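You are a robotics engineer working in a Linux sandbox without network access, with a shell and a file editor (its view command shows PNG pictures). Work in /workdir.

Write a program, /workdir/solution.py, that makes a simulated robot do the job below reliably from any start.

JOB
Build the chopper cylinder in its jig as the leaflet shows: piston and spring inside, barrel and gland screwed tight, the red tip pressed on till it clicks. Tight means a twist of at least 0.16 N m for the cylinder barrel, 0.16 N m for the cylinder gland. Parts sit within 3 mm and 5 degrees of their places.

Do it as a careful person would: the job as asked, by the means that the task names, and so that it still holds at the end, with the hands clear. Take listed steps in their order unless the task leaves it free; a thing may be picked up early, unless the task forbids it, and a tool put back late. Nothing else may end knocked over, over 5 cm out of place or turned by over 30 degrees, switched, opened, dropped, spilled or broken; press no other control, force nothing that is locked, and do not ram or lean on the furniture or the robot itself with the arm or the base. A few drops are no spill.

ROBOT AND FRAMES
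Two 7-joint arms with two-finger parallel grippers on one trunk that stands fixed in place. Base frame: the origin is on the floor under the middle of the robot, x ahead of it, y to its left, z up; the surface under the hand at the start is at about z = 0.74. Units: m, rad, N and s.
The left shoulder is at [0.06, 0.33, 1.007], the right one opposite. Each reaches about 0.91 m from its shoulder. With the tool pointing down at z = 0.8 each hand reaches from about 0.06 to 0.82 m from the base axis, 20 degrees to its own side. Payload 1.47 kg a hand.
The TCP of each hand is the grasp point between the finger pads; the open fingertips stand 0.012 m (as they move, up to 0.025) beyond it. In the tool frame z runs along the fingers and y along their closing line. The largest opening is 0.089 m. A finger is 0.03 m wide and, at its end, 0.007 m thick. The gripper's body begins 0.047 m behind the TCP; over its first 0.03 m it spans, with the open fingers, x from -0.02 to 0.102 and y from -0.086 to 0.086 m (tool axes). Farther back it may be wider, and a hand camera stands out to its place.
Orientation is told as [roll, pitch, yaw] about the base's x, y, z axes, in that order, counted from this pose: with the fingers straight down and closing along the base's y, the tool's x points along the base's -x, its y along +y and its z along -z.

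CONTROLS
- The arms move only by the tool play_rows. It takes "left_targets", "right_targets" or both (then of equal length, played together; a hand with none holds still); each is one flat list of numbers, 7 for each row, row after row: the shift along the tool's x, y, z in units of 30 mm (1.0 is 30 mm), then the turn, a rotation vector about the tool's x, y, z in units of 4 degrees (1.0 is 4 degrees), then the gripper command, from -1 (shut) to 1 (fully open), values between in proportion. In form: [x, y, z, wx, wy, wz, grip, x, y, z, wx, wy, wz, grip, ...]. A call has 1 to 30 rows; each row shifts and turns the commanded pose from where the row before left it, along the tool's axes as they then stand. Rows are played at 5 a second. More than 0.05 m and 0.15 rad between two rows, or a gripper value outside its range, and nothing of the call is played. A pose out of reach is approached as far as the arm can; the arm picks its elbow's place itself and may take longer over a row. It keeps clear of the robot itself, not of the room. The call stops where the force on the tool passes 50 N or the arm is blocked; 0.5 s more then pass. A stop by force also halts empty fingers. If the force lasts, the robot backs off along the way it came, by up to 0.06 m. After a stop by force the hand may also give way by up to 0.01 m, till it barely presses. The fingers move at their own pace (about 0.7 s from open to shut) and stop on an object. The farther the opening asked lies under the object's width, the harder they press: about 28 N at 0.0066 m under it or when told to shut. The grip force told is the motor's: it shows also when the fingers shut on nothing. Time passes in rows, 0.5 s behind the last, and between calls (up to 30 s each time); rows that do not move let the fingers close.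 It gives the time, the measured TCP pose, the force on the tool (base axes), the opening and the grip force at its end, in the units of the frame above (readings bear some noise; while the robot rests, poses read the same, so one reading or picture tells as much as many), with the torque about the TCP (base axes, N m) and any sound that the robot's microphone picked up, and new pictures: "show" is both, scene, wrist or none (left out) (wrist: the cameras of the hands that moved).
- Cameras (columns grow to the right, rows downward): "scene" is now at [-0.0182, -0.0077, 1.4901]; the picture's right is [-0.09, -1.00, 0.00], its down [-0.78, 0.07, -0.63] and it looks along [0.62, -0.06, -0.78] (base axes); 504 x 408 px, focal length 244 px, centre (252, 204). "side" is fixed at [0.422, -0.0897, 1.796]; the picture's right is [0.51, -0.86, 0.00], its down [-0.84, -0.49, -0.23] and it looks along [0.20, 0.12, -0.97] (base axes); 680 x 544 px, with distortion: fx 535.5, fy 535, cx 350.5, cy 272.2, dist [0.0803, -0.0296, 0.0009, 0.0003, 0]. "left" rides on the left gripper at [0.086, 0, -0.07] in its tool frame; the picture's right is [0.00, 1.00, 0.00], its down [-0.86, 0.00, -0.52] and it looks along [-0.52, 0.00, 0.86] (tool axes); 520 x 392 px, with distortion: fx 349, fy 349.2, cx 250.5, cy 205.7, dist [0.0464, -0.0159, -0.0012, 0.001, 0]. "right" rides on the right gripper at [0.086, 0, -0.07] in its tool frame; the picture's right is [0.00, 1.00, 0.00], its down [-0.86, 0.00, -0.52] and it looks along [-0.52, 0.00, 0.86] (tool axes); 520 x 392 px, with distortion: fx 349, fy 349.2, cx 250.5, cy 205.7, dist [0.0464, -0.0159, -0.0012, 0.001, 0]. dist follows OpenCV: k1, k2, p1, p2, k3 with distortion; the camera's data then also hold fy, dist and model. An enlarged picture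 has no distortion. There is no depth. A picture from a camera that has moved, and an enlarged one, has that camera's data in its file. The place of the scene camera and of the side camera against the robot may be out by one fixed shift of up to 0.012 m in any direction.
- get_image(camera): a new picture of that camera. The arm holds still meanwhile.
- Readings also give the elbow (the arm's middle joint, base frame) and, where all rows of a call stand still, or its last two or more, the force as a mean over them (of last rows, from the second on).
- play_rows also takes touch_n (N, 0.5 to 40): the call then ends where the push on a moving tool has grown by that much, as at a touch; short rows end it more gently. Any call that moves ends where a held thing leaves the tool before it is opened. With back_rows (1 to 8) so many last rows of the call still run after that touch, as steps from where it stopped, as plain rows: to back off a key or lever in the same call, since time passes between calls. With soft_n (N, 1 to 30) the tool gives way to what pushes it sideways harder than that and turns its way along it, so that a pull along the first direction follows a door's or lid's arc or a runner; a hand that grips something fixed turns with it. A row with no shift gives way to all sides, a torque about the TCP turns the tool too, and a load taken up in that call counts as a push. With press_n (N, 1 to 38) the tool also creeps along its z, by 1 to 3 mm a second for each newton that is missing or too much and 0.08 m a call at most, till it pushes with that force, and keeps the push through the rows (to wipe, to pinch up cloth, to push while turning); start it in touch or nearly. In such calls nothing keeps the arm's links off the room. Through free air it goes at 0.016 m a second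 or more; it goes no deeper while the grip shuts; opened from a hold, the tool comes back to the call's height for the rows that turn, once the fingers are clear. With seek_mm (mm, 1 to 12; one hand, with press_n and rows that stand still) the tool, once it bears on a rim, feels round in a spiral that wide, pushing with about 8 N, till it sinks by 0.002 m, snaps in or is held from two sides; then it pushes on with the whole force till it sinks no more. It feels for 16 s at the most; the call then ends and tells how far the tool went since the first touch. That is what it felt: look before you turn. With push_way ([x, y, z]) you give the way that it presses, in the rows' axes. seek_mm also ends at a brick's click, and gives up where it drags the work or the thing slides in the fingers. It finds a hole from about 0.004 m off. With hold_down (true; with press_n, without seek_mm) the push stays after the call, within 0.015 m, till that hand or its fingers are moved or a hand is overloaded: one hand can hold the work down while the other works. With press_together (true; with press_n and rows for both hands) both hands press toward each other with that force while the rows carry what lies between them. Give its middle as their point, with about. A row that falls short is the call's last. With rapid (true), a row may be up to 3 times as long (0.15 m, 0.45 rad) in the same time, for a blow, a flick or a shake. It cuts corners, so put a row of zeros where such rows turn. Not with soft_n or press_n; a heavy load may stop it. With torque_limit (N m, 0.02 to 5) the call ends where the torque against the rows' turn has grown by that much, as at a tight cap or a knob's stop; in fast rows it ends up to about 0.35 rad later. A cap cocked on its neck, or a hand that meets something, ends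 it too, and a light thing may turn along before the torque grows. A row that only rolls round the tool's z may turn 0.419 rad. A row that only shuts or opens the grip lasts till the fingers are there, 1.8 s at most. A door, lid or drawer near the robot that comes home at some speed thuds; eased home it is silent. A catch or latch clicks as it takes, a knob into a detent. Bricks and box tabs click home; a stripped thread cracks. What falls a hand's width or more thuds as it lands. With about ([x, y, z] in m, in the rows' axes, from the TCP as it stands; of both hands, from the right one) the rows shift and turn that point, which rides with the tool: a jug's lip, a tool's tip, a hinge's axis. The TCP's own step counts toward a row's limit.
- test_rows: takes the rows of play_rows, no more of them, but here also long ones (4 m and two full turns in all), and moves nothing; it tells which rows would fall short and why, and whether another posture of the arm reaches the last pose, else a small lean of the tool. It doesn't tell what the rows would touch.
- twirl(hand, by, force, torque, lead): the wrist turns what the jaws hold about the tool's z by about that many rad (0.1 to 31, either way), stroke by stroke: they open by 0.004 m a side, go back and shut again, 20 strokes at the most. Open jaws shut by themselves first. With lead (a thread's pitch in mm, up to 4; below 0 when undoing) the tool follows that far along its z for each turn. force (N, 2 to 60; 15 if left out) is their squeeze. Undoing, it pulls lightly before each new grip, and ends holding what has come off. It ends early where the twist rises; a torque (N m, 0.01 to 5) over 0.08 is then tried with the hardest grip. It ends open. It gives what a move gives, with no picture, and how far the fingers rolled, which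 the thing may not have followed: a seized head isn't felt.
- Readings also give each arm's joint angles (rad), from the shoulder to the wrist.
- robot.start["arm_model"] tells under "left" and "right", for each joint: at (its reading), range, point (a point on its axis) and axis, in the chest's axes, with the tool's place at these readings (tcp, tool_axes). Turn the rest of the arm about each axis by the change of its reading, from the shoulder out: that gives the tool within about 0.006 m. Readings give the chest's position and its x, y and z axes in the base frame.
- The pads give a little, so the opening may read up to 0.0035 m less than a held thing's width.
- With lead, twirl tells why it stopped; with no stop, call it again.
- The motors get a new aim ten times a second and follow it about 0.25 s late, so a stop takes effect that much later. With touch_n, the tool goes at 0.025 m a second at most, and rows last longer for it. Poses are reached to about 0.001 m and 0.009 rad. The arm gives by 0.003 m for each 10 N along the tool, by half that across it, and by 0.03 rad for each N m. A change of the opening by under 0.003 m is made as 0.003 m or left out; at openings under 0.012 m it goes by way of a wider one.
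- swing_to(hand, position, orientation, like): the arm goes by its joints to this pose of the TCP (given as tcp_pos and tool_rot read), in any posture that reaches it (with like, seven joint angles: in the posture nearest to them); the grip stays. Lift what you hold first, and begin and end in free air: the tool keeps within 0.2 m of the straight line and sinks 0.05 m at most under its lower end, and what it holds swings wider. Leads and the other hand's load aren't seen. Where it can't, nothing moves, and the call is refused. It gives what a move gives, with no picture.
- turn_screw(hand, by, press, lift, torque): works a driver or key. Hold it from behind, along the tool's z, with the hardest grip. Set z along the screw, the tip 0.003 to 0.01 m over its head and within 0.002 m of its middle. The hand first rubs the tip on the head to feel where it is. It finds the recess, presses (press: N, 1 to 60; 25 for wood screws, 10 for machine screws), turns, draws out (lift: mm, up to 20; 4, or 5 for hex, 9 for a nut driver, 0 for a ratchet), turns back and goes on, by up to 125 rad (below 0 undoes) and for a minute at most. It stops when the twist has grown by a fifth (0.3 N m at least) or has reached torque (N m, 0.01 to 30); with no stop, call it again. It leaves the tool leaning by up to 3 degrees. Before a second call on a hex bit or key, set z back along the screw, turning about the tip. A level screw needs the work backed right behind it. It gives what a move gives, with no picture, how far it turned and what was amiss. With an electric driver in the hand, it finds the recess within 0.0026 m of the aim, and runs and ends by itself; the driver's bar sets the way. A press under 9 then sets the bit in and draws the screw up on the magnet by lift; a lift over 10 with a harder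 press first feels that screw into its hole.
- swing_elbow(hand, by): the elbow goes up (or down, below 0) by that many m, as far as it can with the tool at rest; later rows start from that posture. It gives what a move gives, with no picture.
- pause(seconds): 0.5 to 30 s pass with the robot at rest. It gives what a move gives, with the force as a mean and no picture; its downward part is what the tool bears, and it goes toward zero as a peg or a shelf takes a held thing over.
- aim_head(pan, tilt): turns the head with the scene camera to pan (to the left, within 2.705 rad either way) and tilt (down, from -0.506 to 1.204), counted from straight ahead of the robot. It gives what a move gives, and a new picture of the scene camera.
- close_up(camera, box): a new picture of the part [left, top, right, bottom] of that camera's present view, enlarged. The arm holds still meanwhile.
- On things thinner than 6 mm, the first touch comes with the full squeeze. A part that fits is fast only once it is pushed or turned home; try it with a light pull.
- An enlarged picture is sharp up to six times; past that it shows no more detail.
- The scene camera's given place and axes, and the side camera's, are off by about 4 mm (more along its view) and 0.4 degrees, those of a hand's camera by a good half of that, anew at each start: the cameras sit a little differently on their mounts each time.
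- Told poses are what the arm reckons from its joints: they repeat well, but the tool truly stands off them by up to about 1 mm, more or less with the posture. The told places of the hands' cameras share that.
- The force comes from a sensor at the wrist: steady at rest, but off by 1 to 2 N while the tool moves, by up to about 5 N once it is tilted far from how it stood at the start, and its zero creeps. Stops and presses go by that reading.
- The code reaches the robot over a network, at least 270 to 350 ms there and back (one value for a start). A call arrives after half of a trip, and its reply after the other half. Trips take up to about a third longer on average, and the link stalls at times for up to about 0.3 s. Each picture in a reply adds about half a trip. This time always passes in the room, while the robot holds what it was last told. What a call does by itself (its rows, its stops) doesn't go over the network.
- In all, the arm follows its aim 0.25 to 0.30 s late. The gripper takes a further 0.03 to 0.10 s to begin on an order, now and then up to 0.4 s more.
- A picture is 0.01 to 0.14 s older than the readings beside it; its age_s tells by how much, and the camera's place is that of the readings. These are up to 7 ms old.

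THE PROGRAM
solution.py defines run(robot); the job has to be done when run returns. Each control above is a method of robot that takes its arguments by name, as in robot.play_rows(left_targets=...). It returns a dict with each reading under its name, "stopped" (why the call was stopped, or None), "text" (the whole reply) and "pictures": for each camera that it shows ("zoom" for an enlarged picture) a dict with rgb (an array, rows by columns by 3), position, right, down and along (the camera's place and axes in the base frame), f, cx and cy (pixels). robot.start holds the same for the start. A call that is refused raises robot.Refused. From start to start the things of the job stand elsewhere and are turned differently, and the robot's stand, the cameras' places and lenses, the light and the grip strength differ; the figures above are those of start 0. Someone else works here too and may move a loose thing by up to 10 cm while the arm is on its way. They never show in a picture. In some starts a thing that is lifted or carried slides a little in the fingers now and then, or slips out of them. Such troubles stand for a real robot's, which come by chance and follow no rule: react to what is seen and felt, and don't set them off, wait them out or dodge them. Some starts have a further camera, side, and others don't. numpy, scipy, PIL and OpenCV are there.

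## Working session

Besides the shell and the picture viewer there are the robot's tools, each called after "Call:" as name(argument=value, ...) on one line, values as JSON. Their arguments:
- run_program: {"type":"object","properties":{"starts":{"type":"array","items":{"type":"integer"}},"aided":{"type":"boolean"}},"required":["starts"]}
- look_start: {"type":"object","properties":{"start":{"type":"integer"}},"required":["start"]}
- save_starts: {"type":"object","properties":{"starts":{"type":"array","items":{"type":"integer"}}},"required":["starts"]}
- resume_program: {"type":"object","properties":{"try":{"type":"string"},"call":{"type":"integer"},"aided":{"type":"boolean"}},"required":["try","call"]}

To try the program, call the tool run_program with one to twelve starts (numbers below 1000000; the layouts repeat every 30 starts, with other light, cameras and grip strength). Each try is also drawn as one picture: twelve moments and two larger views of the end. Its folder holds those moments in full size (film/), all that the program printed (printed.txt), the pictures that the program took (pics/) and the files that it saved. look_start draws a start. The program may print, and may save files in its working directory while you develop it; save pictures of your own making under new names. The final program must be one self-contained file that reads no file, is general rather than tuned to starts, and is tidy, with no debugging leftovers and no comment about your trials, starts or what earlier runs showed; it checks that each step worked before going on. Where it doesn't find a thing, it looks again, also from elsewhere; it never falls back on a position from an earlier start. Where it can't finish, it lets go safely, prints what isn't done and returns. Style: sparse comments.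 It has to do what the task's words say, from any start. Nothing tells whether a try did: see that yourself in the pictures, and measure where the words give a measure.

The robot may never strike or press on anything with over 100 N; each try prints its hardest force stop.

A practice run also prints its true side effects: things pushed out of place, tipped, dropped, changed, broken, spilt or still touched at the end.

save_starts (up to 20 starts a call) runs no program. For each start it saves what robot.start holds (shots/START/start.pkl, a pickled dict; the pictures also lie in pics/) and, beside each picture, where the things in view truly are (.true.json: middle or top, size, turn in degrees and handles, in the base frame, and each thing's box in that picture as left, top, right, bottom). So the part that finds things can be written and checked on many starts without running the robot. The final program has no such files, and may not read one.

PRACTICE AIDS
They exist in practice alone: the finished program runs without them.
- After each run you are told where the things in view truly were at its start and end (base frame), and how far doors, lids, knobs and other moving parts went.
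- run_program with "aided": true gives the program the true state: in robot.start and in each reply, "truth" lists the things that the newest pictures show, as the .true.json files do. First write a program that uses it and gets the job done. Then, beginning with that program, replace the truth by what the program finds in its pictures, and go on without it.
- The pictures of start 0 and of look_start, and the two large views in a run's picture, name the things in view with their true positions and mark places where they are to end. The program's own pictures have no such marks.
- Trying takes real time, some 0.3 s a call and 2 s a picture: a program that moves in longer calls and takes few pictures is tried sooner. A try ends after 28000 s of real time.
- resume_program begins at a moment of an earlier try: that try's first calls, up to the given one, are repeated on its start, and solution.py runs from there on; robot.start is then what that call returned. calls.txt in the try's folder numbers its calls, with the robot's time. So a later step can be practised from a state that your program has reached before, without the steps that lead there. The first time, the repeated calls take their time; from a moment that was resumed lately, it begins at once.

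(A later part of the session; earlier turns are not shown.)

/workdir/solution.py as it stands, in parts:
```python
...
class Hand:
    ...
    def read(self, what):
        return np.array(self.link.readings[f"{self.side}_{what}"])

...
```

View /workdir/runs/047_start76/film.png

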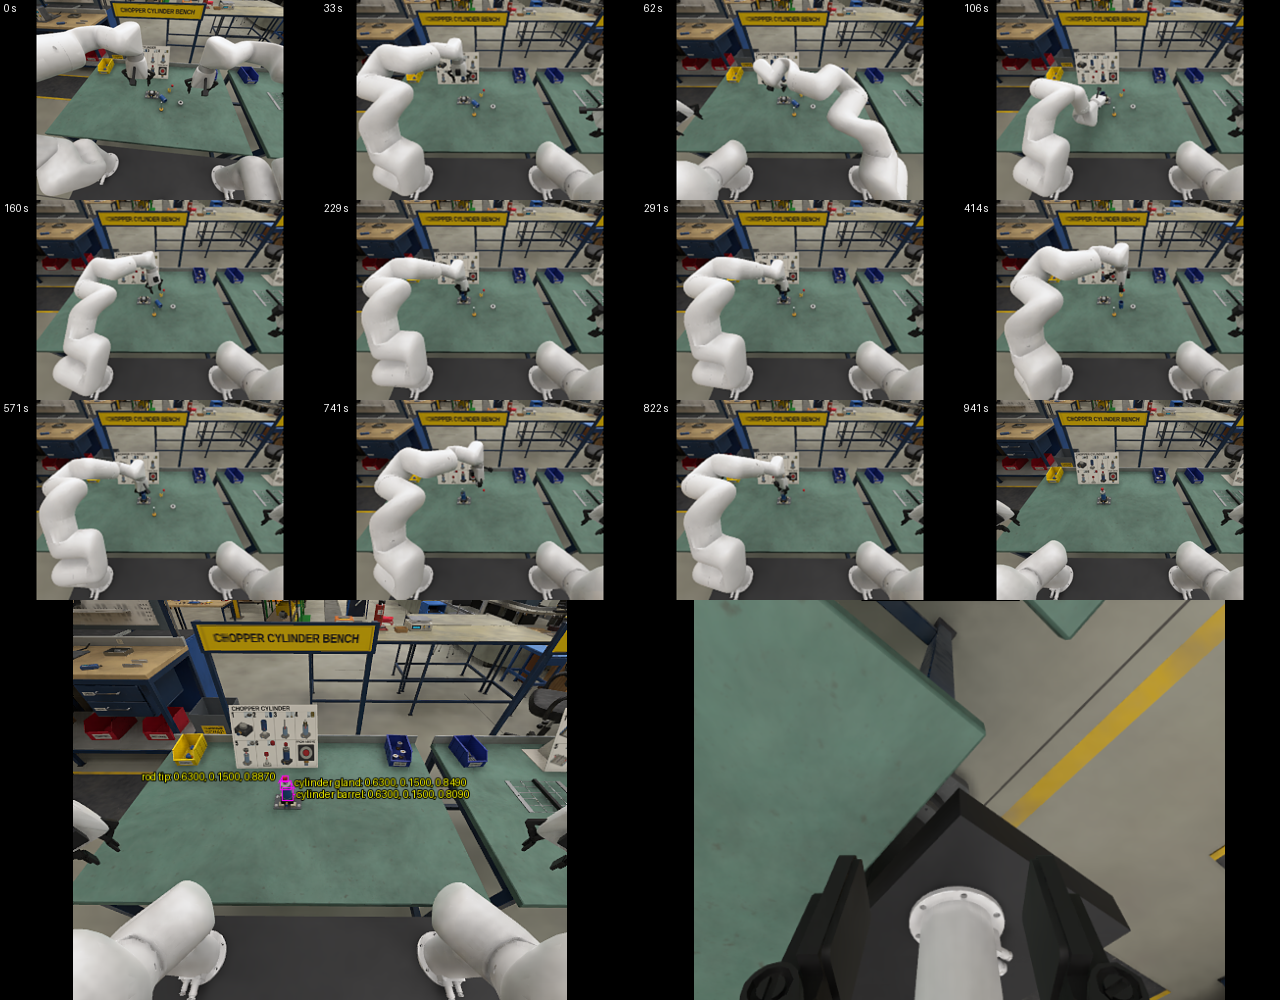

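```bash
cd /workdir && md5sum solution.py runs/046_start54/solution.py runs/048_start89/solution.py && awk 'length>120' solution.py; grep -n "#" solution.py; grep -nE "open\(|truth|pickle|import " solution.py; python3 - <<'EOF'
import ast,collections,re
s=open('solution.py').read(); t=ast.parse(s)
uses=collections.Counter(n.id for n in ast.walk(t) if isinstance(n,ast.Name) and isinstance(n.ctx,ast.Load))
uses+=collections.Counter(n.attr for n in ast.walk(t) if isinstance(n,ast.Attribute) and isinstance(n.ctx,ast.Load))
print('unused defs',[n.name for n in ast.walk(t) if isinstance(n,(ast.FunctionDef,ast.ClassDef)) and not uses[n.name] and n.name not in('run','__init__')])
print('unused names',sorted({n.id for n in ast.walk(t) if isinstance(n,ast.Name) and isinstance(n.ctx,ast.Store) and not uses[n.id]}))
print('unused attrs',sorted({n.attr for n in ast.walk(t) if isinstance(n,ast.Attribute) and isinstance(n.ctx,ast.Store) and not uses[n.attr]}))
EOF
for d in runs/04[678]_*; do grep -c slipped $d/printed.txt; done | sort | uniq -c; cat runs/04[678]_*/printed.txt | sort | uniq -c
```

```text
16889c26630c8e618dd2e504fd4c69eb  solution.py
16889c26630c8e618dd2e504fd4c69eb  runs/046_start54/solution.py
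16889c26630c8e618dd2e504fd4c69eb  runs/048_start89/solution.py
27:# solid: (radius, from, to) cylinders along the axis. outline: (radius, height) rings that bound the colour.
28:# dims: heights up to which it may mirror the bench. eyes: radii of the dark spots in its base and top.
29:# width: across the grip. bare, sunk: length left free under the fingers, as a rule and at the least.
30:# waist: where it is taken when it lies.
31:# rim, seat, home: height of its base over the boss as it enters, as it is let go, and in the end.
32:# slack: how far over its seat it may stop and still be in.
52:# Where each part shows once it is built in: radius, heights over the boss, least share in its colour, lean to see it.
58:# Half length, half width and top of the jig's plate and of the clamped foot.
533:        # The leaflet leans back, so there is more room higher up.
583:        # Things of the same colour may touch the part in the picture, so it is also tried with those cut away.
1210:            # The barrel's ends look alike, but only one takes the foot's thread; the other slips over it.
1215:            # Unless the push is eased first, the fingers plunge once they are open.
2:from collections import namedtuple
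3:from functools import partial
4:from itertools import product
6:import cv2
7:import numpy as np
8:from scipy.optimize import least_squares
9:from scipy.spatial.transform import Rotation
unused defs []
unused names ['_']
unused attrs []
     29 0
      4 1
      2 2
      1 3
     36 The cylinder is built.
      2 Trying again: the barrel does not take the thread.
      4 Trying again: the barrel slipped out of the fingers.
      6 Trying again: the piston slipped out of the fingers.
      1 Trying again: the tip slipped out of the fingers.
```

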